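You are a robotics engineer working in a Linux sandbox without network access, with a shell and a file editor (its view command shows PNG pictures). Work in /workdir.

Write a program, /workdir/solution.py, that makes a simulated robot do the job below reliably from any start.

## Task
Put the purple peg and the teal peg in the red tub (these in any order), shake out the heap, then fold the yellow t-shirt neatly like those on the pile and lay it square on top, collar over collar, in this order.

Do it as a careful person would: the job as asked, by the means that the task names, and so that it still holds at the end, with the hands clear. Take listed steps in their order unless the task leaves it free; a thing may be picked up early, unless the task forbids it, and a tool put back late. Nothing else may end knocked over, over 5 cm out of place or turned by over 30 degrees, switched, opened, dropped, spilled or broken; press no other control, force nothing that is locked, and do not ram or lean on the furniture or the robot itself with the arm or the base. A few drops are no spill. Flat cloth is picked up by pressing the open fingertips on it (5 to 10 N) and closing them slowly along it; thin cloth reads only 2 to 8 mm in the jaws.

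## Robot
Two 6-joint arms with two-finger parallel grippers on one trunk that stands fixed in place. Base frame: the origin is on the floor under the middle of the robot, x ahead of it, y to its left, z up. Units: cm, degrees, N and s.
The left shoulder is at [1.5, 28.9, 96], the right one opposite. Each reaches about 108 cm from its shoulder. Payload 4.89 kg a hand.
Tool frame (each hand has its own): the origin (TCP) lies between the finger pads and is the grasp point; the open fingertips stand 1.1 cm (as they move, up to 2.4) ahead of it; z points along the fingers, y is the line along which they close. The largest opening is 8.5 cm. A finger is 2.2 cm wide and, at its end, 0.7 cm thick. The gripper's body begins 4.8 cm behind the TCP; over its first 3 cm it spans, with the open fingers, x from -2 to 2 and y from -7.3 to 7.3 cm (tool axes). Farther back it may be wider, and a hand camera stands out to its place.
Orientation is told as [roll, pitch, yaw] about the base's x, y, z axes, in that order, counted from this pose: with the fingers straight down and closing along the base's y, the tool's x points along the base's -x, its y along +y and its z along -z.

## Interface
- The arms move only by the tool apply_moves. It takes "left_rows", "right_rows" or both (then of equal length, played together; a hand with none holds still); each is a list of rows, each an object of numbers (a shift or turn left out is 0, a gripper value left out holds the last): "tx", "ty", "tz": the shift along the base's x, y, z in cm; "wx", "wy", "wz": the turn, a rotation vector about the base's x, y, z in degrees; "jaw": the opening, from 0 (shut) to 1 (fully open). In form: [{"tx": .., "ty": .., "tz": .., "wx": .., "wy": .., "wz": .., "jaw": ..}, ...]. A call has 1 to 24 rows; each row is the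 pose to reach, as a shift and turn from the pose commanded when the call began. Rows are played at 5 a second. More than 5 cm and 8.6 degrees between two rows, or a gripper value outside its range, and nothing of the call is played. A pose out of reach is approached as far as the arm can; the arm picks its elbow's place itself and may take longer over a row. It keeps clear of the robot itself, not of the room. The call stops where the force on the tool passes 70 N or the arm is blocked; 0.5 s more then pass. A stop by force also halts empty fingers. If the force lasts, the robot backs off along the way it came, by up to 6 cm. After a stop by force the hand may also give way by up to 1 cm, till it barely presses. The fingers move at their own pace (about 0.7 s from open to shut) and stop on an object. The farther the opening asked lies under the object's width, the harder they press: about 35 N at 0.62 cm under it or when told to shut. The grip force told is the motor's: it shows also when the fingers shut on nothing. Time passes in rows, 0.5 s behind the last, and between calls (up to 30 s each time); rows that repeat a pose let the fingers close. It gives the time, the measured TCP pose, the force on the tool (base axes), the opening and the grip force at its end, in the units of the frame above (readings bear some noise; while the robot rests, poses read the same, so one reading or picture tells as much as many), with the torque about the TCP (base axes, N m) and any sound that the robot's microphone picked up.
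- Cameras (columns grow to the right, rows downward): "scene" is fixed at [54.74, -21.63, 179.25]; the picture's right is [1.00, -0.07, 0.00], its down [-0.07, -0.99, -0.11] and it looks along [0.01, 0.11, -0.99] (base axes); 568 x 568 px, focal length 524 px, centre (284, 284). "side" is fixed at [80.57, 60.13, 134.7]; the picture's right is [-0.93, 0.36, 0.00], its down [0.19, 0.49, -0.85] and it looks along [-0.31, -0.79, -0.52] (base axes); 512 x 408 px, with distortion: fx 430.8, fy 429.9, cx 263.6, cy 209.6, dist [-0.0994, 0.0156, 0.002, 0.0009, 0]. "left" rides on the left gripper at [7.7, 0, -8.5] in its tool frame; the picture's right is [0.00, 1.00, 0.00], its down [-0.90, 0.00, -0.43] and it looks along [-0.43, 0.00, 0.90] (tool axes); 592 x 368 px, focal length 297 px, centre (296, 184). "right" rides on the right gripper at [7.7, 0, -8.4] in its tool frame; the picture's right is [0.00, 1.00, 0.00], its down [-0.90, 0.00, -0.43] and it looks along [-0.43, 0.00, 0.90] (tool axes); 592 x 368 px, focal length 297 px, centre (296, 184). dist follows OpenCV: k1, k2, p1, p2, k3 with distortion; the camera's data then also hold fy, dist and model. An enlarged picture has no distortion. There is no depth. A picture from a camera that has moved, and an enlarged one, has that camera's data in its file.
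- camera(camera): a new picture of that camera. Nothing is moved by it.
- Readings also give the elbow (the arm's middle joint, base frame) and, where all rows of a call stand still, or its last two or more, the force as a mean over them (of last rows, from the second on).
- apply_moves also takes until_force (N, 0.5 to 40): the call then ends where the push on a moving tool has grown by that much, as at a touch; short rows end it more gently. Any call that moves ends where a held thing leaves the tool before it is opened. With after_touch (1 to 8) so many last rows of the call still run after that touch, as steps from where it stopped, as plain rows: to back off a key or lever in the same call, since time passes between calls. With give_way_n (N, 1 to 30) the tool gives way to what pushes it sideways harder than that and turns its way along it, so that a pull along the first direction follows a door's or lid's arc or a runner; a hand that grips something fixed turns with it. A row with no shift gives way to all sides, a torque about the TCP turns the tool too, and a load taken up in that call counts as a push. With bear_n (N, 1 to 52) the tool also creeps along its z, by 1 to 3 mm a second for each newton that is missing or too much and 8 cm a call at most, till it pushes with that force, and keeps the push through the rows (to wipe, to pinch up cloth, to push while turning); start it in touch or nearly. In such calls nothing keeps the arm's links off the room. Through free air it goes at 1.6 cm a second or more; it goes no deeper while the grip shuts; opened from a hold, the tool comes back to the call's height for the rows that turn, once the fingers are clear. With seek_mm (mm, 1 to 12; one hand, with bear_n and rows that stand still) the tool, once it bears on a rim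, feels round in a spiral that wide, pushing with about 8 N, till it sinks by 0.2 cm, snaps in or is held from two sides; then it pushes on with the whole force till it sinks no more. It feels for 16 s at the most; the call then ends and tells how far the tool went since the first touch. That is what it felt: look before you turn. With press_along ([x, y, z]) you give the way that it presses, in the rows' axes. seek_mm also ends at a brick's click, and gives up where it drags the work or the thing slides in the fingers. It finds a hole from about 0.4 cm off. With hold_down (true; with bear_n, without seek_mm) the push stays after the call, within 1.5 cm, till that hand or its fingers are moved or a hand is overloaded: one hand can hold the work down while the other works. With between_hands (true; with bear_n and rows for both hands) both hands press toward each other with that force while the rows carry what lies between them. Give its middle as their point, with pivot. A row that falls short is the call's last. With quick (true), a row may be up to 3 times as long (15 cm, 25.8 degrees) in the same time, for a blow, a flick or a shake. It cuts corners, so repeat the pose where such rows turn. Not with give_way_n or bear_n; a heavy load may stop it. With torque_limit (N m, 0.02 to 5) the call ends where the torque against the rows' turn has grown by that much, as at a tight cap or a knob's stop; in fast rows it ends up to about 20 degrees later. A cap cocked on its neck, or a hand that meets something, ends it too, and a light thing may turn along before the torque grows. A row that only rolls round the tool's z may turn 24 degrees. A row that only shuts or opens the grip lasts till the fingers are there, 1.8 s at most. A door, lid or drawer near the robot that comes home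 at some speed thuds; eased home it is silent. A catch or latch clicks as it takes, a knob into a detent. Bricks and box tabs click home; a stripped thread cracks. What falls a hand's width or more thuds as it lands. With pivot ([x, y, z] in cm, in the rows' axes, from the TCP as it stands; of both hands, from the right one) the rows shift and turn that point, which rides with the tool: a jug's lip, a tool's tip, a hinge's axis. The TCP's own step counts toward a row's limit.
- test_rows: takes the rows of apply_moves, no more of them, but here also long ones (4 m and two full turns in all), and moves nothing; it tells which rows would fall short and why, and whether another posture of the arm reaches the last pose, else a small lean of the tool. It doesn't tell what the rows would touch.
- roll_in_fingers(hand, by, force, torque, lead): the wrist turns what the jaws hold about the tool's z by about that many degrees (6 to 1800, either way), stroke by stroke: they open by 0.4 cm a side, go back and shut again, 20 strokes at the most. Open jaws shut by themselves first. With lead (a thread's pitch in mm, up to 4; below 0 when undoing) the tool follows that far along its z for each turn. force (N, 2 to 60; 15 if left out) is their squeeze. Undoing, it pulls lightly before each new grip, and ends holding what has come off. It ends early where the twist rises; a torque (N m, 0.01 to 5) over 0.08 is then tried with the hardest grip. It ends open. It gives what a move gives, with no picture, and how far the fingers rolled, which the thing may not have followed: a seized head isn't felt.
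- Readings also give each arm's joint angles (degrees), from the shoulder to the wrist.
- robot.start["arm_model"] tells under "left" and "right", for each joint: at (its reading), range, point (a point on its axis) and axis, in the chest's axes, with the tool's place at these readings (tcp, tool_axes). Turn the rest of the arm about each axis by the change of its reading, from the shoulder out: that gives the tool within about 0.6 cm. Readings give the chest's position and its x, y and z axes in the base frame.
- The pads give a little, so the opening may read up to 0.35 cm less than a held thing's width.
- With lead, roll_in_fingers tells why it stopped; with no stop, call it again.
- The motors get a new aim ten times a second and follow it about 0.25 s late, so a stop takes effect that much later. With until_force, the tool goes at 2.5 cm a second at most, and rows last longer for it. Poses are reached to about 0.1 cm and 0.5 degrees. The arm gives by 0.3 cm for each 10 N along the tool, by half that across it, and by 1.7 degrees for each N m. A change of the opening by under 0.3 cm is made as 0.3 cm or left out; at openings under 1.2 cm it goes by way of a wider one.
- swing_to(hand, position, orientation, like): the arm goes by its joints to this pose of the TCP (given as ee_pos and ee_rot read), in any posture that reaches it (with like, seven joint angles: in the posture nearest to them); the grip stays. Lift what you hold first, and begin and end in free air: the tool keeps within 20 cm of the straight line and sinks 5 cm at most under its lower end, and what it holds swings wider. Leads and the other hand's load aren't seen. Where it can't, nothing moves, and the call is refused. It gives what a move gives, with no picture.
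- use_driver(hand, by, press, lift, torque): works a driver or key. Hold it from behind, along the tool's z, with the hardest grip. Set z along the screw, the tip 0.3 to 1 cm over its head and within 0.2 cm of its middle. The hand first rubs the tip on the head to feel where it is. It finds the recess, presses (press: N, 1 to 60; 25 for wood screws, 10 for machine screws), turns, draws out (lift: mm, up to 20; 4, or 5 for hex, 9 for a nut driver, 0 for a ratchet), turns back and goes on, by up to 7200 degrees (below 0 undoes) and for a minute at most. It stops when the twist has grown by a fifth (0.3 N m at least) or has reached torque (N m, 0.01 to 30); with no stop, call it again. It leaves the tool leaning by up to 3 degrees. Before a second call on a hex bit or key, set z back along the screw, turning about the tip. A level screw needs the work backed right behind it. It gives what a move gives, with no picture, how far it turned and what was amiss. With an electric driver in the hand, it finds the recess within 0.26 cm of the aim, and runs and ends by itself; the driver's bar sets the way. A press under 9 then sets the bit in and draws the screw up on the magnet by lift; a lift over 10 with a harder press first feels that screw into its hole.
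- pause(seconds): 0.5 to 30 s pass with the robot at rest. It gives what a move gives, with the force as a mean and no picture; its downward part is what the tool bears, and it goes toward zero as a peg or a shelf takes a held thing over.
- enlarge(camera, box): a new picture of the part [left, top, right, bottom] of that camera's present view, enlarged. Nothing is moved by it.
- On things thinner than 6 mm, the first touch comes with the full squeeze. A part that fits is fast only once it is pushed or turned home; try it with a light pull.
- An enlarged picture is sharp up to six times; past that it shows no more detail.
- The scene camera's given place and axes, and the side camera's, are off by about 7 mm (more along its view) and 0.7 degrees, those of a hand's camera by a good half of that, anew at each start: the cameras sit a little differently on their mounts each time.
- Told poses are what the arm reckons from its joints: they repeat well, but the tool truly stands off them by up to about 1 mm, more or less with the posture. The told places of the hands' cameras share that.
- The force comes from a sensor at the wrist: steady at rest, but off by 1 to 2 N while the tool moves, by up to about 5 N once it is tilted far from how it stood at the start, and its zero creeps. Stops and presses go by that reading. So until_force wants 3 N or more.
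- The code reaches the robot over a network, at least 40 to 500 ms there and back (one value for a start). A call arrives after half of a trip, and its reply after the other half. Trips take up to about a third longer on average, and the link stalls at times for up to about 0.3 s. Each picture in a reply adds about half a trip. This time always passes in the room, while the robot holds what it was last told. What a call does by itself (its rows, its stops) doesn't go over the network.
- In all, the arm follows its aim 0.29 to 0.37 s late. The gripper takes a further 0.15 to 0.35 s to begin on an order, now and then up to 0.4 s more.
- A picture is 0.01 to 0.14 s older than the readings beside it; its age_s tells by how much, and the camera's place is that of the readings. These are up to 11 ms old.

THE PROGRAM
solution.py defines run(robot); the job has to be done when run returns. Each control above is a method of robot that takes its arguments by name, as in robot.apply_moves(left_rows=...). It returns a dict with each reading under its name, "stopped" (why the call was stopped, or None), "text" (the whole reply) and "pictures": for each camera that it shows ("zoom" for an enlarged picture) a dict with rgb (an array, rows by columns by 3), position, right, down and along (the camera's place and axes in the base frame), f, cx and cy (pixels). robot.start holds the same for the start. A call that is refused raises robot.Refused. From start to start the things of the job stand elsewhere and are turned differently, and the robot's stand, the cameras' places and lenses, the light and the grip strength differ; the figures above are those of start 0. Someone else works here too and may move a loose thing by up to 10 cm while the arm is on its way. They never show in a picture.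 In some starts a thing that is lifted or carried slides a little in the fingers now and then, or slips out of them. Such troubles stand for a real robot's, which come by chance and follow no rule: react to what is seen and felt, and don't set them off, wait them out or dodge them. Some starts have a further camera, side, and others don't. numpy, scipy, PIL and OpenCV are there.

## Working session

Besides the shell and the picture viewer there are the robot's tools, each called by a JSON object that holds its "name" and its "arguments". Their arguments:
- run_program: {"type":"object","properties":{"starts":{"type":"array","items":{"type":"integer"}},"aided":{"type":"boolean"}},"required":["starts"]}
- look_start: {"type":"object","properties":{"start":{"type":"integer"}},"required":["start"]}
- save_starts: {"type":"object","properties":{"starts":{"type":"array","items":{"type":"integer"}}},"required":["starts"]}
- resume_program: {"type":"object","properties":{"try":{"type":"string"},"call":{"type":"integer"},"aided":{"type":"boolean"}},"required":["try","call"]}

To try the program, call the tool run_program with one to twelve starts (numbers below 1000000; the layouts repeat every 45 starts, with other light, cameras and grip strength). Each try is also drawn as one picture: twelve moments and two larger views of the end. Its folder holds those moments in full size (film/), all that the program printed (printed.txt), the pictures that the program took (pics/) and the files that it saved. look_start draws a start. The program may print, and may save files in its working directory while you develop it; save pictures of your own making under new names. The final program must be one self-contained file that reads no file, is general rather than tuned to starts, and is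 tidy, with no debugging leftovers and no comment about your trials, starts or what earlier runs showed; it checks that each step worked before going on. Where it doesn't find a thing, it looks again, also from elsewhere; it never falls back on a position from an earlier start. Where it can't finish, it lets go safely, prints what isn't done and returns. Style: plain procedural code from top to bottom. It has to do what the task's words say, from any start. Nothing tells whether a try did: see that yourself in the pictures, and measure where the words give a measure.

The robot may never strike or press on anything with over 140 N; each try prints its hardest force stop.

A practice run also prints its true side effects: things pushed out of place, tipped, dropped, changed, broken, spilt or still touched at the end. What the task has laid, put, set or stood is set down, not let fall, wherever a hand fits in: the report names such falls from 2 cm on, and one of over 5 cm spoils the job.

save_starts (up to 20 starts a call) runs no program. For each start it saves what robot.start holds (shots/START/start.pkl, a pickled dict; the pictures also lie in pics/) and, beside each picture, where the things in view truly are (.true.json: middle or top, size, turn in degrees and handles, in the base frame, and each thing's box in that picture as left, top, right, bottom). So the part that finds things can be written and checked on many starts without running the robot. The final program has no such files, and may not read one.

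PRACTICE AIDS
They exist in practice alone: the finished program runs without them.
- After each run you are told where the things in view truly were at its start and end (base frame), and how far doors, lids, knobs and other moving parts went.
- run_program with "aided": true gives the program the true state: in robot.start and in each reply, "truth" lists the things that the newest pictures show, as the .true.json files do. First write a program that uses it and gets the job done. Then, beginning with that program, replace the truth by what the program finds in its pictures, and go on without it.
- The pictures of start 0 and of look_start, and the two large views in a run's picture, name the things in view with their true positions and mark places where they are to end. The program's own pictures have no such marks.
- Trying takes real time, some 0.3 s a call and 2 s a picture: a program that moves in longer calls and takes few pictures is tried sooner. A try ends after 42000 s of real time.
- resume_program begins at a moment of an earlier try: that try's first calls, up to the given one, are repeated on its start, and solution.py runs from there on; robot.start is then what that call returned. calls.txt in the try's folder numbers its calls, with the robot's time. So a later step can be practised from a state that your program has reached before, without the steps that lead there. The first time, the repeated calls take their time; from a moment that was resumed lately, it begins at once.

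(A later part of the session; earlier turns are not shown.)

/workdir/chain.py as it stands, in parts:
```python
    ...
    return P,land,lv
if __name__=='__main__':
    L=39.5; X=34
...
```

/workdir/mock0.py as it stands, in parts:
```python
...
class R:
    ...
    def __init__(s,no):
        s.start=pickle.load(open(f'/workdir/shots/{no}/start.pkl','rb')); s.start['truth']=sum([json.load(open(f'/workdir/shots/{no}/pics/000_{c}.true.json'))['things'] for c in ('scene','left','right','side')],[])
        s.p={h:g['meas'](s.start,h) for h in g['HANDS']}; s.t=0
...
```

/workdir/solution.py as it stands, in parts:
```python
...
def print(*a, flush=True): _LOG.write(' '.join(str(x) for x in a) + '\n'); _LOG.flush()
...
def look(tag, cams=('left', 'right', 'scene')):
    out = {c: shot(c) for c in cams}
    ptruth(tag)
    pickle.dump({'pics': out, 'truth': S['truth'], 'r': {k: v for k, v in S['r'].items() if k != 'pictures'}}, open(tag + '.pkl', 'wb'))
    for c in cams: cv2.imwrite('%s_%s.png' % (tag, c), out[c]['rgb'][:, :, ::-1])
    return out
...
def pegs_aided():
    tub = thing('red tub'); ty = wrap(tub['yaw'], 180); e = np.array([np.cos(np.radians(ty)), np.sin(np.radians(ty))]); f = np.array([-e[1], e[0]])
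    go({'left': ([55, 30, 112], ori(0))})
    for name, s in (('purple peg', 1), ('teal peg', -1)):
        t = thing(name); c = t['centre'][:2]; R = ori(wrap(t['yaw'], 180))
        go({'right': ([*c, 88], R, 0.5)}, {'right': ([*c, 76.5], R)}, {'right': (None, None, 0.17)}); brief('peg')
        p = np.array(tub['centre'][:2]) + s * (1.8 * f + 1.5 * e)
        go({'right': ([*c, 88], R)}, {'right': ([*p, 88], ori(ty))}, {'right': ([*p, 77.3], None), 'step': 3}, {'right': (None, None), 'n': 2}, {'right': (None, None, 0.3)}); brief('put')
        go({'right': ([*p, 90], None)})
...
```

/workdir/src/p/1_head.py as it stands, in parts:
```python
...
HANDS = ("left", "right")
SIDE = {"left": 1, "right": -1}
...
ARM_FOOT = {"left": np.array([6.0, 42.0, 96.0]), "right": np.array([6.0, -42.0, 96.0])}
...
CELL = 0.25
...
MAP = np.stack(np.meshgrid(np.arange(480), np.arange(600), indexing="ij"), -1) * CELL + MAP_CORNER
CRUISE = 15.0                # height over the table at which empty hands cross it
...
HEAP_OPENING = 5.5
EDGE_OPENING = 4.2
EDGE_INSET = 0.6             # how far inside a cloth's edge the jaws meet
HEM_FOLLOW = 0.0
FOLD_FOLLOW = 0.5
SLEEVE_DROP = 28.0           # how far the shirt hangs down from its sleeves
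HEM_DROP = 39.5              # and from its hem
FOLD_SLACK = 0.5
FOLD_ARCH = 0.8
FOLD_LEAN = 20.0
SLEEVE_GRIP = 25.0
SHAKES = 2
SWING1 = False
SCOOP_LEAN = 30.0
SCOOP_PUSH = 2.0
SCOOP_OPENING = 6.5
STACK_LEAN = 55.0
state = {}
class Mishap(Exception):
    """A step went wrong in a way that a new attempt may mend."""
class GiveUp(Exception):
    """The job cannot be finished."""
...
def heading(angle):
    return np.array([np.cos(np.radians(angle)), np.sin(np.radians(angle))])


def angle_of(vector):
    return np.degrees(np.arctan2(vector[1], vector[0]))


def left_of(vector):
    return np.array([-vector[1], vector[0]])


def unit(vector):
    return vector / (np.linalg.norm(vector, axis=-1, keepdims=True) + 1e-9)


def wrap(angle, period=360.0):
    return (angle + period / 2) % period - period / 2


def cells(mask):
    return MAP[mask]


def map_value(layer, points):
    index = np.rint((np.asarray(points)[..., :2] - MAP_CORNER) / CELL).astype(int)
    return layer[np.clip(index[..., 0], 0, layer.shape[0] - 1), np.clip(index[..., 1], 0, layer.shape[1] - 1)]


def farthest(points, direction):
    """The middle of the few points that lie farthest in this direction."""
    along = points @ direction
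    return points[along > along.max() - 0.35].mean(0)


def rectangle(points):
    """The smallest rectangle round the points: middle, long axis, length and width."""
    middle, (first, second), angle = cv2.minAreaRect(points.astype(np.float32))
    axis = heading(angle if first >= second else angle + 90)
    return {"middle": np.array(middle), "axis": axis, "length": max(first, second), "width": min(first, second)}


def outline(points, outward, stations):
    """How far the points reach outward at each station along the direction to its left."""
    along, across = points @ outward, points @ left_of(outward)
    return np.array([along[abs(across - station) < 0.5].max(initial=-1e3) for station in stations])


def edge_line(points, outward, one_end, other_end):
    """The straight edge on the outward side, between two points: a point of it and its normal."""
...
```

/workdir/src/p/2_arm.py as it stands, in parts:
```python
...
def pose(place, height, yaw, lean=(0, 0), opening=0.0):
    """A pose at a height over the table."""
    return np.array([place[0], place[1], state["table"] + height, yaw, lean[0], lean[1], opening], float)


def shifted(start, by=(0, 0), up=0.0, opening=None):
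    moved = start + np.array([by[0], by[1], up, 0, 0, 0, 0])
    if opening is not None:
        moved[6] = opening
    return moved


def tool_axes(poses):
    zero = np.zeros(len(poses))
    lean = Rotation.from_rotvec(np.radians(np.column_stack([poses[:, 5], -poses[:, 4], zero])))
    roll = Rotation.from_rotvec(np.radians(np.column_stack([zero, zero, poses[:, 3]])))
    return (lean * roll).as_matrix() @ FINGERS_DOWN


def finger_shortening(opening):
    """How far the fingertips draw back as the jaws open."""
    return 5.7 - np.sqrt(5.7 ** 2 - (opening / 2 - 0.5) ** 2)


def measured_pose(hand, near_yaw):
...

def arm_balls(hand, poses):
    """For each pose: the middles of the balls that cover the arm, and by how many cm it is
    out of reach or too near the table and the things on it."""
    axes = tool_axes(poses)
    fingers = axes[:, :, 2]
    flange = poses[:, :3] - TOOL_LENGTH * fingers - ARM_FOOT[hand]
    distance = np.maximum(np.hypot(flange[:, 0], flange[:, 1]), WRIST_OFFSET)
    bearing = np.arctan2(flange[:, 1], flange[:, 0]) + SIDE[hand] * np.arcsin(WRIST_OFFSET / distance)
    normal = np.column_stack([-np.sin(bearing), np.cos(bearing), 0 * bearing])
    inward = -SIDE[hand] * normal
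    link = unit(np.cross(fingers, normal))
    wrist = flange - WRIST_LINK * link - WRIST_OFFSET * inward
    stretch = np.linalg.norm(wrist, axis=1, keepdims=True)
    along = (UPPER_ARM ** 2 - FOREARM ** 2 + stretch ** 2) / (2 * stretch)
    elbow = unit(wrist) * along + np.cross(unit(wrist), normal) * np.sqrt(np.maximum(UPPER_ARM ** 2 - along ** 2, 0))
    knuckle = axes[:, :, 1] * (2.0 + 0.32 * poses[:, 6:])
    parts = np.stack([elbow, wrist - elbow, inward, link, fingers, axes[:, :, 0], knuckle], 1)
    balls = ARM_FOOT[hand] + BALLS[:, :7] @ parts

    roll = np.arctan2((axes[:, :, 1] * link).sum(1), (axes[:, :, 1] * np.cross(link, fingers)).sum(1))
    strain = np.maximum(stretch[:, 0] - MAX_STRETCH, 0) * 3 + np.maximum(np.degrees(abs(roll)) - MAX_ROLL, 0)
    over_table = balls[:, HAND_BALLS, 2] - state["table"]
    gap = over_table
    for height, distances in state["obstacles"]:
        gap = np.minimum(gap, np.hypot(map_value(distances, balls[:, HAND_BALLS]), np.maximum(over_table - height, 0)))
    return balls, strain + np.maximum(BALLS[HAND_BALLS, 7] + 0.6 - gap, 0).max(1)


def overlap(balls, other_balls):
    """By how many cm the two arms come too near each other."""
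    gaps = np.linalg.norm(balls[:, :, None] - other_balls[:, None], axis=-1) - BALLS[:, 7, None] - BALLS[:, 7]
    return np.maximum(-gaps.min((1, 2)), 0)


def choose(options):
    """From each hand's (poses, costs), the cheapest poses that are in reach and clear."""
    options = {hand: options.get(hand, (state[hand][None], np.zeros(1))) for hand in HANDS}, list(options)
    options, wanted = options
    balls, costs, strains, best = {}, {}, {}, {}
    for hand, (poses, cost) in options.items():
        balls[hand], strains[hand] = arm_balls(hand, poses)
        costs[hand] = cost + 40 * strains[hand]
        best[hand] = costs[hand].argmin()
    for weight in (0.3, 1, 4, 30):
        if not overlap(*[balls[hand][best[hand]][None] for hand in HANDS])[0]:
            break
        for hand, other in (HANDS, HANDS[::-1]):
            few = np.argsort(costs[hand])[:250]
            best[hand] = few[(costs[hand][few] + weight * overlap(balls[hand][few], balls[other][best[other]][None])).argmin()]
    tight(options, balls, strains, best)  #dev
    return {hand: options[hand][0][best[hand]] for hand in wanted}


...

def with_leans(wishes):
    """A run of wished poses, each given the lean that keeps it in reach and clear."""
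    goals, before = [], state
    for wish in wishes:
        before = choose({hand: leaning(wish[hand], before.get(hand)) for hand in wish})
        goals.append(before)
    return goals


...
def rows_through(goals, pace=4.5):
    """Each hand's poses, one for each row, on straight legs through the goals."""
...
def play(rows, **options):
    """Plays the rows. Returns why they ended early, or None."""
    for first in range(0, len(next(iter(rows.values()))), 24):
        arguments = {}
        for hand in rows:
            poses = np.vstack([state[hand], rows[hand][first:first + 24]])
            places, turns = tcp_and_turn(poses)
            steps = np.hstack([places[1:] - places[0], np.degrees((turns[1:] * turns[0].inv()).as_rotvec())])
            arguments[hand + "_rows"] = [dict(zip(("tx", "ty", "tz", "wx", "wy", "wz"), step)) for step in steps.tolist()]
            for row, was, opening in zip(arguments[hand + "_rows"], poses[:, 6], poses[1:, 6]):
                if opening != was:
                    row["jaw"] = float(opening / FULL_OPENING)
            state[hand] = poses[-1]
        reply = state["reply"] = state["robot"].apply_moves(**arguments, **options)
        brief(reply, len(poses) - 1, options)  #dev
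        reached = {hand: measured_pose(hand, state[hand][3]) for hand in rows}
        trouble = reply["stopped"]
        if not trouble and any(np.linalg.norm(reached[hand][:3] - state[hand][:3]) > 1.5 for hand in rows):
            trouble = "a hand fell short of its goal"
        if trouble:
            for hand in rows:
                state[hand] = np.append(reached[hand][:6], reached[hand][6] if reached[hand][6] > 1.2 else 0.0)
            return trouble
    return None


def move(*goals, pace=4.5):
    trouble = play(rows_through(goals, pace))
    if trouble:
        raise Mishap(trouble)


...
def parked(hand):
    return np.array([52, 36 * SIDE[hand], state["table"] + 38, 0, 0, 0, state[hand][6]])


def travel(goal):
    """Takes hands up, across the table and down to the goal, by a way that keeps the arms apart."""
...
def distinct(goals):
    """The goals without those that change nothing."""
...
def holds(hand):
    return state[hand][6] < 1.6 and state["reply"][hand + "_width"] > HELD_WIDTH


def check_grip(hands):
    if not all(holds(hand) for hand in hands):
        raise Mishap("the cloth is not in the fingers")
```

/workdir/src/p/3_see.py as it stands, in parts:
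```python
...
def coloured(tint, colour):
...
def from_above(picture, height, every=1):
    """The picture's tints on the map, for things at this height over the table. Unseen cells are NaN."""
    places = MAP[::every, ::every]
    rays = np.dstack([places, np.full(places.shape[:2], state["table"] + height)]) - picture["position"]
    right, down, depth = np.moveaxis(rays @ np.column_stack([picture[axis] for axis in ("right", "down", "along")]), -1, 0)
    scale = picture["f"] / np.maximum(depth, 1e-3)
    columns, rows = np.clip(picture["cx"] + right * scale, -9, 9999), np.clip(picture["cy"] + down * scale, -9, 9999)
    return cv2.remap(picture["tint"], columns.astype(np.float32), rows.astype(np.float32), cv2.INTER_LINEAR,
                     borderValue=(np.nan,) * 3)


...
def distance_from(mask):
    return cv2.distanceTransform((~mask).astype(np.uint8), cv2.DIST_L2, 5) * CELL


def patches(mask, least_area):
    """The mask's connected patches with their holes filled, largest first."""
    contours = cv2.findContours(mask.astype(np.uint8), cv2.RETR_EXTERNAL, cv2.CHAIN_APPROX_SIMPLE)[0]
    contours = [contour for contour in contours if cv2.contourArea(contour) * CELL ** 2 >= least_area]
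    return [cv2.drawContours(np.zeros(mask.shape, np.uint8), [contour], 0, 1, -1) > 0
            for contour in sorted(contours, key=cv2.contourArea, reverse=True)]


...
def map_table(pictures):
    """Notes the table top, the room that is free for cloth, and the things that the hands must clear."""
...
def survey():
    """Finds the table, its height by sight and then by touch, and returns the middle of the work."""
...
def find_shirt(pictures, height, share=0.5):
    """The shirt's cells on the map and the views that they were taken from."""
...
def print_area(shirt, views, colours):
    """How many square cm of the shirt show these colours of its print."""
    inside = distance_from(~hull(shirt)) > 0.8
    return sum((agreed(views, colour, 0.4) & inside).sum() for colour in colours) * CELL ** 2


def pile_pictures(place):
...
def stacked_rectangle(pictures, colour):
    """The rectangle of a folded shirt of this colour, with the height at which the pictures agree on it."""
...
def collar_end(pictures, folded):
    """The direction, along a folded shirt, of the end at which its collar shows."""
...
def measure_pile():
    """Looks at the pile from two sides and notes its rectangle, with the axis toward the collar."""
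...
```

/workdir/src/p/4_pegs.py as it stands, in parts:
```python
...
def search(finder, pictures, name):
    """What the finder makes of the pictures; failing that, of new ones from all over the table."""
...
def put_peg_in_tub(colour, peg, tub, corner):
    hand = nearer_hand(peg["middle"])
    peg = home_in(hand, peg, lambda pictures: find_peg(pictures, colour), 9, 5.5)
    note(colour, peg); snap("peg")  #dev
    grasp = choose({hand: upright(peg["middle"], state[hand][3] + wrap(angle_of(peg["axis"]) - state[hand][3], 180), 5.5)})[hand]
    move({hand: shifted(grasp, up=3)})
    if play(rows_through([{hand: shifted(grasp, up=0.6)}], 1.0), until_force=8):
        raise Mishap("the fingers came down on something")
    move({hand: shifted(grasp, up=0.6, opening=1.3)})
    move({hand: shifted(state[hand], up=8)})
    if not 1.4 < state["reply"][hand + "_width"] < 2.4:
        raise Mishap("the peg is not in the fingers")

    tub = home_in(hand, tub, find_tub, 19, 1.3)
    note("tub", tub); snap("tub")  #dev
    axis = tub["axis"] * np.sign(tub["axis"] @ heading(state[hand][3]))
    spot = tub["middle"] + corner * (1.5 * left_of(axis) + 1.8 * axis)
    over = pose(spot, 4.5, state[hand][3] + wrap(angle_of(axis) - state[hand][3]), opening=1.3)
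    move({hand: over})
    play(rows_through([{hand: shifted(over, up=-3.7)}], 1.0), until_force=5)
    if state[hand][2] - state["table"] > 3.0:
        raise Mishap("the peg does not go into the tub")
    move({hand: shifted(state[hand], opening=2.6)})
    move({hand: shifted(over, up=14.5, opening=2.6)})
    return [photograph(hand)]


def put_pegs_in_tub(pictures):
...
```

```bash
cd /workdir/src/p && python3 - <<'E'
import re
s=open('4_pegs.py').read()
s=s.replace('''    grasp = choose({hand: upright(peg["middle"], state[hand][3] + wrap(angle_of(peg["axis"]) - state[hand][3], 180), 5.5)})[hand]
    move({hand: shifted(grasp, up=3)})
    if play(rows_through([{hand: shifted(grasp, up=0.6)}], 1.0), until_force=8):
        raise Mishap("the fingers came down on something")
    move({hand: shifted(grasp, up=0.6, opening=1.3)})
''','''    yaw = state[hand][3] + wrap(angle_of(peg["axis"]) - state[hand][3], 180)
    grasp = shifted(choose({hand: pitched(peg["middle"], [yaw], 5.5)})[hand], up=0.3)
    move({hand: shifted(grasp, up=2.5)})
    if play(rows_through([{hand: grasp}], 1.0), until_force=8):
        raise Mishap("the fingers came down on something")
    move({hand: shifted(grasp, opening=1.3)})
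''').replace("shifted(over, up=-3.7)","shifted(over, up=-3.8)")
open('4_pegs.py','w').write(s)
s=open('2_arm.py').read()
s=s.replace('''                state[hand] = np.append(reached[hand][:6], reached[hand][6] if reached[hand][6] > 1.2 else 0.0)
''','''                gripping = state[hand][6] < 1.4 and reached[hand][6] < 2.4
                state[hand] = shifted(reached[hand], opening=state[hand][6] if gripping else None)
''').replace("state[hand][6] < 1.6 and","state[hand][6] < 1.4 and")
s=s.replace('''    options = {hand: options.get(hand, (state[hand][None], np.zeros(1))) for hand in HANDS}, list(options)
    options, wanted = options
''','''    wanted = list(options)
    options = {hand: options.get(hand, (state[hand][None], np.zeros(1))) for hand in HANDS}
''')
s=s.replace('''def with_leans(wishes):''','''def pitched(place, yaws, opening):
    """Options for choose: poses with both fingertips on the table, the more upright the cheaper."""
    poses = np.array([pose(place + 0.6 * np.sin(np.radians(2 * pitch)) * heading(yaw), 1.1 * abs(np.sin(np.radians(pitch))),
                           yaw, pitch * heading(yaw), opening) for yaw in yaws for pitch in range(-44, 61, 4)])
    return poses, (poses[:, 4:6] ** 2).sum(1) / 400 + (wrap(poses[:, 3] - yaws[0], 180) / 15) ** 2


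def with_leans(wishes):''')
open('2_arm.py','w').write(s)
s=open('1_head.py').read()
s=s.replace("SWING1 = False\n","HALF_SHIFT = 0.0\nSWING_REACH = 34.0\nRELAYS = 0\n")
open('1_head.py','w').write(s)
E
cat > 5_cloth.py <<'E'
# ---------------------------------------------------------------- shaking out

def pinch(places, across, opening, turn=0.0, follow=(0, 0), height=0.0):
    """Pinches flat cloth at each hand's place, closing along a direction. The hands are to turn by
    turn afterwards, and they shift by follow as they shut."""
    square = wrap(angle_of(across) - 90, 180)
    yaws = [yaw + twist for yaw in (square, square - 180, square + 180) if abs(yaw) < 125 and abs(yaw + turn) < 140
            for twist in (0, -10, 10, -20, 20)]
    shut = choose({hand: pitched(place, yaws or [square], opening) for hand, place in places.items()})
    down = {}
    for hand in shut:
        shut[hand] = shifted(shut[hand], up=height)
        down[hand] = shut[hand].copy()
        down[hand][:3] += finger_shortening(opening) * tool_axes(shut[hand][None])[0, :, 2]
    travel({hand: shifted(down[hand], up=2.4) for hand in down})
    move(down, pace=0.9)
    move({hand: shifted(shut[hand], follow, opening=0.0) for hand in shut})
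    check_grip(places)
    hand_shots("pinch", places)  #dev


def let_go():
    """Lowers whatever the hands hold to the table, opens them and lifts them clear."""
    holding = [hand for hand in HANDS if holds(hand)]
    if holding:
        room = np.minimum(state["room"], 16) - 0.15 * np.linalg.norm(MAP - [70, -5], axis=-1)
        spot = MAP.reshape(-1, 2)[room.argmax()] - np.mean([state[hand][:2] for hand in holding], 0)
        if min(state[hand][2] for hand in holding) > state["table"] + 8:
            for hand in HANDS:
                if hand not in holding:
                    play(rows_through([{hand: shifted(state[hand], up=3)}, {hand: parked(hand)}]))
            play(rows_through(with_leans([{hand: shifted(state[hand], spot) for hand in holding}])))
        low = {hand: pose(state[hand][:2], 2.0, state[hand][3]) for hand in holding}
        low = {hand: shifted(low[hand], opening=state[hand][6]) for hand in holding}
        play(rows_through(with_leans([low]), 3.0))
        play(rows_through([{hand: shifted(state[hand], opening=4.0) for hand in holding}]))
    play(rows_through([{hand: shifted(state[hand], up=max(state["table"] + CRUISE - state[hand][2], 1)) for hand in HANDS}]))


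def find_site(footprint, reached, angles, wish):
    """The place and direction on the table at which a footprint has room and the hands reach their
    points. All are given as (ahead, to the left); reached lists (hand, point, radius)."""
    origins = MAP[::4, ::4].reshape(-1, 2)
    origins = origins[np.linalg.norm(origins - wish, axis=1) < 30]
    best = (np.inf, None, None)
    for angle in angles:
        frame = np.array([heading(angle), left_of(heading(angle))])
        room = map_value(state["room"], origins[:, None] + np.array(footprint) @ frame).min(1)
        cost = 3 * np.maximum(2.5 - room, 0) + 0.04 * np.linalg.norm(origins - wish, axis=1) + abs(angle - angles[0]) / 10
        for hand, point, radius in reached:
            cost += np.maximum(np.linalg.norm(origins + point @ frame - ARM_FOOT[hand][:2], axis=1) - radius, 0) ** 2 / 12
        if cost.min() < best[0]:
            best = (cost.min(), origins[cost.argmin()], frame[0])
    note("site", best[0], best[1], angle_of(best[2]))  #dev
    return best[1:]


def outline_of(corners):
    """Points round the edge of a symmetric shape, given the corners of its left half."""
    half = np.vstack([np.linspace(one, other, 8) for one, other in zip(corners, corners[1:])])
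    return np.vstack([half, half * [1, -1]])


def pair(middle, axis, span, height, yaws, lean=0.0):
    """Poses for two hands that hold an edge square to the axis."""
    return {hand: pose(middle + SIDE[hand] * span / 2 * left_of(axis), height, yaws[hand], lean * axis) for hand in HANDS}


def hand_turn(places, axis):
    """By how much the line between the hands must turn to lie square to the axis."""
    return wrap(angle_of(left_of(axis)) - angle_of(places["left"][:2] - places["right"][:2]))


def hang_and_shake(middle, axis, drop, loose, widest):
    """Lifts the pinched shirt clear of the table, draws it taut between the hands and shakes it.
    Returns the hands' span and their yaws."""
    start = (state["left"][:2] + state["right"][:2]) / 2
    span = np.linalg.norm(state["left"][:2] - state["right"][:2])
    turn = hand_turn(state, axis)
    loose = max(loose, span - 1)
    wishes = []
    for share, rise in ((0, 0.25), (0.15, 0.55), (0.4, 0.8), (0.7, 1), (1, 1)):
        yaws = {hand: state[hand][3] + share * turn for hand in HANDS}
        wishes.append(pair(start + share * (middle - start), heading(angle_of(axis) - (1 - share) * turn),
                           span + share * (loose - span), rise * (drop + 3), yaws))
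    widest = max(widest, loose + 3)
    *goals, highest = with_leans(wishes[:-1] + [pair(middle, axis, widest, drop + 12, yaws)])
    taut = {hand: shifted(highest[hand], up=-9) for hand in HANDS}
    move(*goals, {hand: shifted(taut[hand], -SIDE[hand] * (widest - loose) / 2 * left_of(axis)) for hand in HANDS})
    check_grip(HANDS)
    play(rows_through([taut], 0.5), until_force=3)
    check_grip(HANDS)
    if SHAKES:
        rises = [11, 11, 0, 0] * SHAKES + [0, 0]
        if play({hand: np.array([shifted(state[hand], up=rise) for rise in rises]) for hand in HANDS}, quick=True):
            raise Mishap("the shake was cut short")
    check_grip(HANDS)
    fixed_shots("hang")  #dev
    return np.linalg.norm(state["left"][:2] - state["right"][:2]), yaws


def release(hands, away, opening=3.5):
    """Opens the jaws and draws them off the cloth."""
    move({hand: shifted(state[hand], opening=opening) for hand in hands})
    move({hand: shifted(state[hand], away, 0.3) for hand in hands}, {hand: shifted(state[hand], 1.3 * away, 5) for hand in hands},
         pace=2.5)


def shake_by_ends(shirt):
    """Takes the heap by its two ends, shakes it and lays it down sideways. Returns the direction of the free edge."""
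    points = cells(shirt)
    angle = max(range(-135, 45, 3), key=lambda each: np.ptp(points @ heading(each)))
    places = {}
    for hand in HANDS:
        end = farthest(points, -SIDE[hand] * heading(angle))
        places[hand] = points[np.linalg.norm(points - end, axis=1) < 5].mean(0)
    start = SLEEVE_DROP - 3
    origin, axis = find_site(outline_of([(-1, 0), (-1, 21), (10, 18), (start + 2, 15), (start + 2, 0)]),
                             [("right", (start, -21), 100), ("right", (0, -20), 96), ("left", (0, 20), 74)],
                             [90, 85, 80, 75, 70, 65, 95], points.mean(0) - [2, 17])
    note("ends", places)  #dev
    pinch(places, left_of(heading(angle)), HEAP_OPENING, hand_turn(places, axis), height=0.2)
    span, yaws = hang_and_shake(origin + start * axis, axis, SLEEVE_DROP, 36, 46)
    move(*with_leans([pair(origin + ahead * axis, axis, span - slack, height, yaws)
                      for ahead, height, slack in ((start - 5, SLEEVE_DROP - 8, 0.5), (10, 10.5, 1), (0, 2.0, 2))]), pace=3.5)
    release(HANDS, -0.5 * axis, 5.0)
    return axis


def hem_corners(points, outward):
    """The two corners of the edge that lies outward: the one to the left of that direction first."""
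    return [farthest(points, heading(angle_of(outward) + turn)) for turn in (38, -38)]


def shake_by_hem(shirt, outward, face_up):
    """Takes the shirt by the corners of its hem, shakes it and swings it out face down, with the hem
    toward the robot. Returns the direction of the collar."""
    corners = hem_corners(cells(shirt), outward)
    along = unit(corners[0] - corners[1])
    outward = -left_of(along)
    places = dict(zip(HANDS if face_up else HANDS[::-1],
                      (corners[0] - 1.5 * along - EDGE_INSET * outward, corners[1] + 1.5 * along - EDGE_INSET * outward)))
    origin, axis = find_site(outline_of([(-2, 0), (-2, 17), (21, 16), (29, 23), (40, 12), (40, 0)]),
                             [(hand, (ahead, aside * SIDE[hand]), 92) for hand in HANDS
                              for ahead, aside in ((SWING_REACH, 14), (29, 22))],
                             [0, -4, 4, -8, 8, -12, 12, -16, 16], cells(shirt).mean(0) - [20, -7])
    note("hem", corners, face_up)  #dev
    pinch(places, outward, EDGE_OPENING, hand_turn(places, axis), -HEM_FOLLOW * EDGE_OPENING / 2 * outward)
    span, yaws = hang_and_shake(origin + (SWING_REACH - 26) * axis, axis, HEM_DROP, 24, 32)

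    far, landed = with_leans([pair(origin + SWING_REACH * axis, axis, span, HEM_DROP + 5.5, yaws, 15),
                              pair(origin, axis, span - 1, 1.3, yaws, 20)])
    ready = {hand: shifted(far[hand], -26 * axis, -3) for hand in HANDS}
    if distinct([ready]):
        move(ready)
    rows = {}
    for hand in HANDS:
        throw = [shifted(far[hand], back * axis, up) for back, up in ((-18, -2), (-8, -1), (0, 0), (-1, -7), (-4, -14))]
        rows[hand] = np.vstack([throw, np.linspace(throw[-1], landed[hand], 10)[1:]])
    if play(rows, quick=True):
        raise Mishap("the swing was cut short")
    check_grip(HANDS)
    release(HANDS, -1.5 * axis)
    return axis


def measure_shirt(shirt, axis):
    """The frame of a spread shirt whose collar lies along about this axis: the middle of its hem, its
    axis, the body's width and length, and how far each sleeve reaches out."""
    points = cells(shirt)
    low = np.percentile(points @ axis, 1)
    edges = [edge_line(points, side * left_of(axis), (low + 3) * axis, (low + 19) * axis) for side in (1, -1)]
    left = unit(edges[0][1] - edges[1][1])
    axis = -left_of(left)
    middle = (edges[0][0] + edges[1][0]) / 2
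    width = (edges[0][0] - edges[1][0]) @ left
    hem = -np.median(outline(points - middle, -axis, np.linspace(-0.4, 0.4, 9) * width))
    origin = middle + hem * axis
    top = outline(points - origin, axis, np.arange(-14, 15, 2))
    return {"origin": origin, "axis": axis, "width": width, "top": top, "length": np.sort(top)[-4],
            "sleeves": [((points - origin) @ (side * left)).max() for side in (1, -1)],
            "area": len(points) * CELL ** 2}


def lies_well(frame):
    return frame["width"] > 0.7 * frame["length"] and frame["length"] > 38 and frame["area"] > 1230


def spread_shirt():
    """Shakes the shirt out until it lies flat and face down. Returns its cells and its frame."""
    shirt = find_shirt(look(state["shirt"]), 0.5, 0.85)[0]
    snap("heap", shirt)  #dev
    outward = shake_by_ends(shirt)
    shirt, views = find_shirt(look(state["shirt"] - 6 * outward), 0.5)
    snap("lay1", shirt)  #dev
    note("print", *[print_area(shirt, views, (colour,)) for colour in ("red", "teal", "blue", "white")])  #dev
    face_up = print_area(shirt, views, ("teal", "white")) > 1.5 * print_area(shirt, views, ("red",)) + 3
    for relay in range(1 + RELAYS):
        axis = shake_by_hem(shirt, outward, face_up)
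        shirt, views = find_shirt(look((state["left"][:2] + state["right"][:2]) / 2 + 22 * axis), 0.5)
        frame = measure_shirt(shirt, axis)
        note("frame", frame); snap("lay2", shirt)  #dev
        if print_area(shirt, views, ("red", "teal", "white")) > 15:
            raise GiveUp("the shirt lies face up")
        if lies_well(frame):
            break
        outward, face_up = -frame["axis"], False
    return shirt, frame


# ---------------------------------------------------------------- folding

def fold_over(grips, line, outward, rests):
    """Pinches an edge at each hand's grip and carries it in an arch across a line, to rest at a height."""
    pinch({hand: grip - EDGE_INSET * outward for hand, grip in grips.items()}, outward, EDGE_OPENING,
          follow=-FOLD_FOLLOW * EDGE_OPENING / 2 * outward)
    wishes = []
    for angle in (35, 70, 105, 145, 180):
        wish = {}
        for hand, grip in grips.items():
            radius = max((grip - line) @ outward - EDGE_INSET - EDGE_OPENING / 2, 1.5)
            share = angle / 180
            beyond = (state[hand][:2] - line) @ outward
            aside = radius * heading(angle)[0] + (beyond - radius) * max(1 - 2 * share, 0) + FOLD_SLACK * share
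            wish[hand] = pose(state[hand][:2] + (aside - beyond) * outward,
                              FOLD_ARCH * radius * heading(angle)[1] + rests[hand] * min(1.6 * share + 0.3, 1),
                              state[hand][3], FOLD_LEAN * share * outward)
        wishes.append(wish)
    move(*with_leans(wishes), pace=3.0)
    check_grip(grips)
    hand_shots("fold", grips)  #dev
    release(grips, -3.0 * outward, 3.0)


def fold_side(shirt, frame, far_hand, line, outward, layers):
    """Folds the sleeve and the side of the body on the far hand's side in across a line."""
    points = cells(shirt)
    axis = frame["axis"]
    ahead = (points - frame["origin"]) @ axis
    corner = farthest(points[(ahead > 1.6) & (ahead < 2.8)], outward)
    sleeve = farthest(points[ahead > frame["length"] / 2], unit(outward + np.tan(np.radians(SLEEVE_GRIP)) * axis)) - 0.5 * axis
    near_hand = HANDS[1 - HANDS.index(far_hand)]
    note("side", far_hand, corner, sleeve, line, outward)  #dev
    fold_over({near_hand: corner, far_hand: sleeve}, line, outward, {near_hand: 1.6, far_hand: 1.3 + 0.5 * layers})


def fold_shirt(shirt, frame):
    """Folds both sides in and the hem up. Returns the middle of the last fold and the direction of the collar."""
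    pile = state["pile"]
    axis, left = frame["axis"], left_of(frame["axis"])
    middle = frame["origin"] + frame["length"] / 2 * axis
    fold_side(shirt, frame, "left", frame["origin"] + pile["width"] / 2 * left, left, 1)

    shirt = find_shirt(look(middle), 0.6)[0]
    edge, left = edge_line(cells(shirt), left, frame["origin"] + 3 * axis, frame["origin"] + (frame["length"] - 5) * axis)
    note("first edge", (edge - frame["origin"]) @ left_of(axis), angle_of(left)); snap("side1", shirt)  #dev
    fold_side(shirt, frame, "right", edge - pile["width"] * left, -left, 2)

    shirt = find_shirt(look(middle), 0.8)[0]
    strip = measure_shirt(shirt, axis)
    note("strip", strip); snap("strip", shirt)  #dev
    axis, left = strip["axis"], left_of(strip["axis"])
    grips = {}
    for hand in HANDS:
        aside = SIDE[hand] * (strip["width"] / 2 - 2.8)
        grips[hand] = strip["origin"] + aside * left - outline(cells(shirt) - strip["origin"], -axis, [-aside])[0] * axis
    line = strip["origin"] + (strip["length"] - pile["length"] + HALF_SHIFT) * axis
    fold_over(grips, line, -axis, {hand: 2.8 for hand in HANDS})

    shirt = find_shirt(look(middle + 10 * axis, 50), 1.2)[0]
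    folded = rectangle(cells(shirt))
    note("bundle", folded); snap("bundle", shirt)  #dev
    edge, outward = edge_line(cells(shirt), -axis, folded["middle"] + 7 * left, folded["middle"] - 7 * left)
    return edge, -outward


# ---------------------------------------------------------------- stacking

def scoop_pose(edge, axis, yaw, ahead, opening, lean, floor=0.0):
    """The pose whose lower fingertip touches the floor this far past an edge."""
    across, down = np.sin(np.radians(lean)), np.cos(np.radians(lean))
    short, half = finger_shortening(opening), opening / 2 + 0.7
    return pose(edge + (ahead + short * across + half * down) * axis, floor + half * across - short * down,
                yaw, lean * axis, opening)


def lift_folded(edge, axis):
    """Slides a finger under the last fold, grips it and lifts the shirt until it hangs."""
    yaw = angle_of(axis) + 90
    before = scoop_pose(edge, axis, yaw, -2.0, SCOOP_OPENING, SCOOP_LEAN, 0.05)
    travel({"left": parked("left"), "right": shifted(before, up=2.5)})
    move({"right": before}, pace=0.9)
    if SCOOP_PUSH > -2:
        move({"right": shifted(before, (SCOOP_PUSH + 2) * axis)}, pace=1.0)
    openings = np.linspace(SCOOP_OPENING, 1.5, 7)
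    closing = np.array([scoop_pose(edge, axis, yaw, SCOOP_PUSH + (SCOOP_OPENING - each) * SCOOP_DRIFT, each, SCOOP_LEAN, 0.05)
                        for each in openings])
    closing[:, 6] = np.append(openings[1:], 0)
    play({"right": closing})
    move({"right": shifted(state["right"], opening=0.0)})
    check_grip(["right"])
    hand_shots("scoop", ["right"])  #dev
    tips = state["right"][:2]
    move(*with_leans([{"right": pose(tips + ahead * axis, height, yaw, lean * axis)}
                      for ahead, height, lean in ((1, 8, SCOOP_LEAN), (5, 18, SCOOP_LEAN / 2), (8, state["pile"]["height"] + 26, 0))]),
         pace=3.0)
    check_grip(["right"])
    hand_shots("lifted", ["right"]); fixed_shots("lifted")  #dev


def over_pile(ahead, height, yaw):
    """The pose this far past the pile's near edge and over its top, or as far as the arm reaches."""
    pile = state["pile"]
    poses = np.array([pose(pile["middle"] + (ahead - short - pile["length"] / 2) * pile["axis"], pile["height"] + height,
                           yaw, lean * pile["axis"]) for short in range(16) for lean in range(int(STACK_LEAN), 81, 5)])
    cost = (ahead - (poses[:, :2] - pile["middle"]) @ pile["axis"]) * 0.5 + np.hypot(poses[:, 4], poses[:, 5]) / 20
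    return choose({"right": (poses, cost)})


def lay_on_pile():
    """Turns the hanging shirt round so that its front will be on top, and lays it on the pile."""
    pile = state["pile"]
    yaw = angle_of(pile["axis"]) - 90
    grip = 2.5
    free = pile["length"] - grip
    goals = [over_pile(grip + ahead * free, 0.9 + height * free, yaw)
             for ahead, height in ((0.85, 1.25), (0.85, 0.92), (0.6, 0.72), (0.33, 0.48), (0.12, 0.22), (0, 0))]
    note("stack goals", [((goal["right"][:2] - pile["middle"]) @ pile["axis"] + pile["length"] / 2).round(1) for goal in goals])  #dev
    halfway = (state["right"] + goals[0]["right"]) / 2
    halfway[3:6] = yaw, 0, 0
    move(*with_leans([{"right": halfway}]), goals[0], pace=3.0)
    check_grip(["right"])
    hand_shots("over", ["right"]); fixed_shots("over")  #dev
    move(*goals[1:], pace=2.0)
    hand_shots("down", ["right"]); fixed_shots("down")  #dev
    move({"right": shifted(state["right"], up=0.5, opening=3.0)})
    move({"right": shifted(state["right"], -6 * pile["axis"])}, {"right": shifted(state["right"], -8 * pile["axis"], 8)}, pace=2.0)


def stack_shirt(edge, axis):
    lift_folded(edge, axis)
    lay_on_pile()
    pictures = pile_pictures(state["pile"]["middle"])
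    laid = stacked_rectangle(pictures, "yellow")
    laid["axis"] = collar_end(pictures, laid)
    note("laid", laid["middle"], angle_of(laid["axis"]), laid["length"], laid["width"], laid["height"]); snap("laid")  #dev


def find_pile(pictures):
    for picture in pictures:
        found = patches(coloured(from_above(picture, 3), "blue") & (distance_from(state["top"]) < 3), 60)
        if found:
            return {"middle": cells(found[0]).mean(0)}
    return None


def run(robot):
    state.clear()
    state.update(robot=robot, reply=robot.start, obstacles=[])
    variant()  #dev
    state.update({hand: measured_pose(hand, 0) for hand in HANDS})
    left_to_do = ["put the pegs in the tub", "shake out the heap", "fold the t-shirt", "lay it on the pile"]
    try:
        pictures = survey()
        snap("survey")  #dev
        put_pegs_in_tub(pictures)
        left_to_do.pop(0)
        state["pile"] = search(find_pile, pictures, "pile")
        measure_pile()
        find_shirt(pictures, 2.0)
        map_table(pictures + look(state["shirt"] - [8, 0]))
        shirt, frame = spread_shirt()
        left_to_do.pop(0)
        edge, axis = fold_shirt(shirt, frame)
        left_to_do.pop(0)
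        stack_shirt(edge, axis)
        left_to_do.pop(0)
    except (Mishap, GiveUp, robot.Refused) as trouble:
        note("TROUBLE", trouble); fixed_shots("trouble")  #dev
        let_go()
        print("Not done: %s (%s)." % (", ".join(left_to_do), trouble))
E
sed -i 's/^SCOOP_OPENING = 6.5/SCOOP_OPENING = 6.5\nSCOOP_DRIFT = 0.0/' 1_head.py
cat > /workdir/src/dev.py <<'E'


# ---- development hooks
import os, time, pickle, sys
_LOG = open('log.txt', 'a'); _D = {'pics': [], 'n': 0, 't0': time.time(), 'truth': None}
np.set_printoptions(precision=1, suppress=True, linewidth=250)
def _fmt(x):
    if isinstance(x, dict): return '{' + ' '.join('%s:%s' % (k, _fmt(v)) for k, v in x.items() if k != 'cells') + '}'
    if isinstance(x, (list, tuple)): return '[' + ' '.join(_fmt(v) for v in x) + ']'
    if isinstance(x, (float, np.floating)): return '%.4g' % x
    if isinstance(x, np.ndarray) and x.shape == (2,) and abs(np.linalg.norm(x) - 1) < 1e-3: return '<%.1f>' % angle_of(x)
    return str(x)
def note(*a): _LOG.write(' '.join(_fmt(x) for x in a) + '\n'); _LOG.flush()
def _caller():
    f = sys._getframe(2); names = []
    while f and len(names) < 2:
        if f.f_code.co_name not in ('play', 'move', 'choose', 'with_leans', '<listcomp>', '<dictcomp>'): names.append(f.f_code.co_name)
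        f = f.f_back
    return '<'.join(names)
def brief(r, n, options):
    extra = [l for l in r['text'].split('\n') if l and not l.startswith(('clock', 'left_', 'right_', 'chest')) and 'joints allow' not in l]
    note('  .', _caller(), 'n%d' % n, options or '', 'clk', r['clock'], 'real %.0f' % (time.time() - _D['t0']),
         *['| %s F%s w%.2f' % (measured_pose(h, state[h][3])[:6], np.array(r[h + '_contact_force']), r[h + '_width']) for h in HANDS], r['stopped'] or '', extra or '')
def tight(options, balls, strains, best):
    o = overlap(*[balls[h][best[h]][None] for h in HANDS])[0]; s = [strains[h][best[h]] for h in HANDS]
    if o > 0.3 or max(s) > 0.3: note('  TIGHT', _caller(), 'overlap', o, 'strain', s, *[options[h][0][best[h]] for h in HANDS])
class _Spy:
    def __init__(s, robot): s.r = robot; s.Refused = robot.Refused
    def __getattr__(s, k): return getattr(s.r, k)
    def camera(s, camera):
        r = s.r.camera(camera=camera)
        if r.get('truth'): _D['truth'] = {**(_D['truth'] or {}), **{t['name']: t for t in r['truth']}}
        return r
def keep(cam, picture): _D['pics'] = _D['pics'][-3:] + [(cam, dict(picture), state['reply'].get(cam + '_width'))]
def snap(tag, mask=None, n=2):
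    _D['n'] += 1; t = (_D['truth'] or {}).get('yellow t-shirt')
    if t and tag not in ('peg', 'tub', 'pegs', 'pile'): note('TRUTH', tag, {k: v for k, v in t.items() if k not in ('name', 'box', 'corners')})
    pickle.dump({'pics': _D['pics'][-n:], 'truth': _D['truth'], 'mask': None if mask is None else np.packbits(mask), 'table': state['table'],
                 'hands': {h: state[h] for h in HANDS}, 'pile': {k: v for k, v in state.get('pile', {}).items() if k != 'cells'}}, open('%02d_%s.pkl' % (_D['n'], tag), 'wb'))
def _shots(tag, cams):
    _D['truth'] = {k: v for k, v in (_D['truth'] or {}).items() if k != 'yellow t-shirt'}
    for c in cams: keep(c, state['robot'].camera(camera=c)['pictures'][c])
    snap(tag, n=len(cams))
def hand_shots(tag, hands):
    if tag in SHOTS: _shots(tag + 'H', list(hands))
def fixed_shots(tag):
    if tag in SHOTS: _shots(tag + 'F', [c for c in ('side', 'scene') if c in state['robot'].start['pictures']][:2])
SHOTS = ('hang', 'pinch', 'fold', 'scoop', 'lifted', 'over', 'down', 'trouble')
def start_number(): return int(os.getcwd().split('start')[-1].split('_')[0])
def variant():
    state['robot'] = _Spy(state['robot'])
    v = VARIANTS.get(start_number(), {}); globals().update(v); note('variant', v)
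E
cat > /workdir/build.sh <<'E'
#!/bin/bash
# build.sh dev [variants.py] | final
cd /workdir
if [ "$1" = final ]; then cat src/p/*.py | grep -v '#dev$' > solution.py
else (cat src/p/*.py src/dev.py; if [ -n "$2" ]; then cat "$2"; else echo 'VARIANTS = {}'; fi) > solution.py; fi
python3 -c "import ast;ast.parse(open('/workdir/solution.py').read())"; wc -l solution.py
E
chmod +x /workdir/build.sh; /workdir/build.sh dev
```

```text
1119 solution.py
```

```bash
cd /workdir; cat > mock.py <<'E'
import pickle,sys,os,json,numpy as np,cv2,time
from scipy.spatial.transform import Rotation as Rot
src=open('/workdir/solution.py').read()
D=np.diag([-1.,1,-1]); HN=('left','right')
def hd(a): return np.array([np.cos(np.radians(a)),np.sin(np.radians(a))])
def lf(v): return np.array([-v[1],v[0]])
def rect(c,yaw,a,b): e=hd(yaw);f=lf(e); return np.array([c+e*a/2*i+f*b/2*j for i,j in((1,1),(-1,1),(-1,-1),(1,-1))])
def layout(no):
    tr={}
    for c in ('scene','left','right','side'):
        for t in json.load(open(f'/workdir/shots/{no}/pics/000_{c}.true.json'))['things']: tr[t['name']]=t
    return tr
class Refused(Exception): pass
class R:
    Refused=Refused
    def __init__(s,no,g):
        s.g=g; s.start=pickle.load(open(f'/workdir/shots/{no}/start.pkl','rb')); tr=layout(no); s.no=no
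        s.H=H=np.array(tr['yellow t-shirt']['centre'][:2]); get=lambda k,d:(np.array(tr[k]['centre'][:2]),tr[k]['yaw']) if k in tr else d
        s.o={'tub':get('red tub',0),'purple':get('purple peg',0),'teal':get('teal peg',0),'basket':get('small washing basket',(H+[-8,32],-135)),'pile':get('folded blue t-shirt',(H+[22.5,-38.5],-42))}
        s.p={h:(np.array(s.start[h+'_ee_pos']),Rot.from_euler('xyz',s.start[h+'_ee_rot'],degrees=True).as_matrix()@D) for h in HN}
        s.w={h:8.5 for h in HN}; s.held={h:None for h in HN}; s.t=0; s.stage=0; s.sg=1 if tr['yellow t-shirt']['neck'][0]>H[0] else -1; s.worst=0
        s.shirt=[(H+s.sg*np.array([[11.5,-5],[10.5,3.5],[4,4],[0,9],[-8,4],[-12,2],[-9,-3],[-3,-7]]),0,0.6,(205,175,70)),(rect(H,0,9,8),0,9,(205,175,70))]
    def rep(s,stopped=None):
        r={'clock':round(s.t,1),'text':'','stopped':stopped,'pictures':{}}
        for h in HN:
            r[h+'_ee_pos']=s.p[h][0].tolist(); r[h+'_ee_rot']=Rot.from_matrix(s.p[h][1]@D).as_euler('xyz',degrees=True).tolist(); r[h+'_width']=s.w[h]; r[h+'_contact_force']=[0,0,0]; r[h+'_finger_force']=0
        return r
    def tip(s,h): return s.p[h][0]+2.4*s.p[h][1][:,2]
    def released(s):
        Y=(205,175,70); a,b=s.tip('left')[:2],s.tip('right')[:2]; m=(a+b)/2; l=(a-b)/np.linalg.norm(a-b); ax=-lf(l); s.stage+=1
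        P=lambda pts,o,ax:np.array([o+p*ax+q*lf(ax) for p,q in pts])
        if s.stage==1:
            s.shirt=[(P([(-1,20),(4,19),(23,14.5),(23,-14.5),(4,-19),(-1,-20)],m,ax),0,.6,Y)]
            s.shirt+=[(P([(1,2),(4,2),(4,-2),(1,-2)],m,ax),.6,.6,(225,85,55))] if s.sg>0 else [(P([(1,8),(4,8),(4,-8),(1,-8)],m,ax),.6,.6,(225,220,210))]
        else:
            if s.stage==2: s.fr=(m-1.5*ax,ax)
            half=lambda f:[(0,9.5),(40,9.5),(41,6),(39,0)] if f else [(0,15.5),(25,15.5),(23,18.5),(31,22.5),(38.5,15.5),(41,6),(39,0)]
            if s.stage<5: s.shirt=[(P(half(s.stage>2)+[(p,-q) for p,q in half(s.stage>3)[::-1]],*s.fr),0,.6,Y)]
            if s.stage==5: s.shirt=[(P([(18,9.5),(41,9.5),(41,-9.5),(18,-9.5)],*s.fr),0,2,Y)]
            if s.stage>=6:
                v=s.p['right'][1][:2,2]; v=v/np.linalg.norm(v); o=b-2.5*v
                s.shirt=[(P([(0,9.5),(23,9.5),(23,-9.5),(0,-9.5)],o,v),4.2,6.3,Y),(P([(20,5),(17.5,0),(20,-5),(18.3,0)],o,v),6.3,6.3,(150,125,50))]
    def apply_moves(s,until_force=None,quick=False,**k):
        n=None; base=dict(s.p); stopped=None; k={h:k[h+'_rows'] for h in HN if h+'_rows' in k}; ns={len(v) for v in k.values()}
        assert len(ns)==1 and 1<=min(ns)<=24,ns
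        for i in range(min(ns)):
            rel=False; s.t+=.2
            for h,rows in k.items():
                w=rows[i]; p=base[h][0]+[w['tx'],w['ty'],w['tz']]; Rr=Rot.from_rotvec(np.radians([w['wx'],w['wy'],w['wz']])).as_matrix()@base[h][1]
                q=3 if quick else 1
                assert np.linalg.norm(p-s.p[h][0])<=5*q and np.degrees(Rot.from_matrix(Rr@s.p[h][1].T).magnitude())<=8.6*q,'step'
                s.p[h]=(p,Rr); t=s.tip(h)
                if until_force and t[2]<74: s.p[h]=(p+[0,0,74-t[2]],Rr); stopped='touch'
                if s.held[h] in s.o: s.o[s.held[h]]=(t[:2],np.degrees(np.arctan2(-Rr[1,0],-Rr[0,0])))
                if 'jaw' in w:
                    assert 0<=w['jaw']<=1; j=w['jaw']*8.5
                    if j<1.4 and not s.held[h] and t[2]<78:
                        for c in ('purple','teal'):
                            if np.linalg.norm(t[:2]-s.o[c][0])<1.5: s.held[h]=c
                        if j<.1 and not s.held[h] and np.linalg.norm(s.o['tub'][0]-s.o['teal'][0])<6: s.held[h]='cloth'
                    if j>2 and s.held[h]: rel|=s.held[h]=='cloth'; s.held[h]=None
                    s.w[h]=j if not s.held[h] else .4 if s.held[h]=='cloth' else 1.64
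            if until_force==3 and np.linalg.norm(s.tip('left')-s.tip('right'))>(40 if s.stage==0 else 28): stopped='taut'
            if rel: s.released()
            s.check()
            if stopped: break
        s.t+=.7
        return s.rep(stopped)
    def check(s):
        g=s.g; st=g['state']
        if 'table' not in st: return
        old=st['reply']; st['reply']=s.rep(); sh=[g['arm_balls'](h,g['measured_pose'](h,st[h][3])[None]) for h in HN]; o=g['overlap'](sh[0][0],sh[1][0])[0]
        if max(o,sh[0][1][0],sh[1][1][0])>0.9: s.bad.append((round(s.t,1),sys._getframe(4).f_code.co_name,s.stage,round(o,1),round(sh[0][1][0],1),round(sh[1][1][0],1)))
        st['reply']=old
    def camera(s,camera):
        p=dict(s.start['pictures'][camera])
        if camera in HN:
            t,Rr=s.p[camera]; p.update(position=t+Rr@[7.7,0,-8.5],right=Rr@[0,1,0],down=Rr@[-.903,0,-.43],along=Rr@[-.43,0,.903])
            im=np.full((368,592,3),(120,117,110),'u1')
            def draw(poly,z0,z1,col):
                poly=np.vstack([np.linspace(a,b,40) for a,b in zip(poly,np.roll(poly,-1,0))]); out=[]
                for z in np.linspace(z0,z1,max(1,int((z1-z0)*2))):
                    d=np.c_[poly,np.full(len(poly),74+z)]-p['position']; w=d@p['along']; ok=w>2
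                    if ok.sum()>2: cv2.fillPoly(im,[np.rint(np.c_[p['cx']+p['f']*(d@p['right'])/w,p['cy']+p['f']*(d@p['down'])/w][ok]*8).astype('i4')],col,cv2.LINE_AA,3)
            c=s.H+[-49,7]; u=hd(-45);v=hd(45)
            draw(np.array([c,c+u*160,c+u*160+v*72,c+v*72]),0,0,(200,170,125))
            draw(rect(*s.o['basket'],28,19),0,8.5,(225,222,210)); draw(rect(*s.o['tub'],15,9),0,3,(175,65,50))
            draw(rect(*s.o['pile'],18.9,22.9),0,2.1,(50,85,55)); draw(rect(*s.o['pile'],18.9,22.9),2.1,4.2,(85,130,190))
            c,y=s.o['pile']; draw(np.array([c+a*hd(y+90)+b*hd(y) for a,b in [(9,5),(6,0),(9,-5),(6.8,0)]]),4.2,4.2,(60,95,150))
            for k,col in (('purple',(140,85,185)),('teal',(55,165,150))):
                if k not in s.held.values(): draw(rect(*s.o[k],8.4,1.8),0,1.6,col)
            if 'cloth' not in s.held.values():
                for l in s.shirt: draw(*l)
            p['rgb']=im
        r=s.rep(); r['pictures']={camera:p}; s.t+=.3; return r
    def pause(s,seconds): s.t+=seconds; return s.rep()
if __name__=='__main__':
  for no in map(int,sys.argv[1:]):
    d=f'/tmp/mk/x_start{no}'; os.makedirs(d,exist_ok=True); os.chdir(d); os.system('rm -f *'); g={}; exec(compile(src,'solution.py','exec'),g)
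    r=R(no%45,g); r.bad=[]; t0=time.process_time(); g['run'](r)
    bad={}
    for b in r.bad: k=b[1:3]; bad[k]=np.maximum(bad.get(k,0),b[3:]).round(1)
    print('start',no,'sim',round(r.t),'cpu',round(time.process_time()-t0,1),'stage',r.stage,{k:v.tolist() for k,v in bad.items()})
E
python3 mock.py 7; grep -v '^  \.' /tmp/mk/x_start7/log.txt | cut -c1-260
```

```text
start 7 sim 194 cpu 3.0 stage 6 {('release', 1): [1.0, 0.0, 0.0], ('travel', 1): [2.6, 0.0, 0.0], ('shake_by_hem', 1): [0.0, 3.1, 0.0], ('release', 3): [0.0, 6.5, 0.0], ('travel', 3): [0.0, 10.2, 0.0], ('release', 4): [0.0, 0.0, 5.2], ('travel', 4): [0.0, 0.0, 9.6], ('release', 5): [0.0, 9.9, 12.2], ('travel', 5): [0.0, 13.8, 16.6]}
variant {}
table by sight 75.1
table by touch 74 [ 60.  -14.2]
purple {middle:[ 64.6 -25.2] axis:<149.0> length:8.961 width:1.886}
tub {middle:[43.5 -5.2] axis:<140.0> length:15.32 width:9.231}
teal {middle:[ 76.5 -29.5] axis:<99.0> length:8.929 width:1.885}
tub {middle:[43.5 -5.2] axis:<140.0> length:15.32 width:9.231}
pegs [True True]
collar detail 0.0176 0
pile [ 96.3 -42.6] 48.01 22.89 18.92 4.669
site 0.5675 [ 72. -19.] 90
ends {left:[65.3 -3.1] right:[82.2 -6.8]}
print 13.81 0 0 0
site 0.478 [58. -8.] 0
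hem [[57.6  3.6] [86.2  3.6]] False
frame {origin:[56.5 -8. ] axis:<-0.0> width:30.5 top:[38.7 39.2 39.7 40.2 40.5 40.2 39.5 39.  39.5 40.2 40.5 40.2 39.7 39.2 38.7] length:40.25 sleeves:[22.25 22.25] area:1357}
side left [58.8  7.3] [87.  13.9] [56.5  1.5] <90.0>
first edge 9.25 90
side right [ 58.7 -23.3] [ 87.  -29.8] [ 75.6 -17.7] <-90.0>
strip {origin:[56.5 -8. ] axis:<-0.0> width:18.5 top:[-1000.  -1000.     38.     40.     40.5    40.     39.2    38.7    39.2    40.     40.5    40.  -1000.  -1000.  -1000. ] length:40 sleeves:[9.5 9.5] area:749.6}
bundle {middle:[86.1 -8. ] axis:<180.0> length:23.75 width:19.5}
stack goals [19.8 19.8 14.7 9.2 4.9 2.5]
collar detail 0.0186 0
laid [ 96.3 -42.5] 47.89 22.83 18.86 6.969
```

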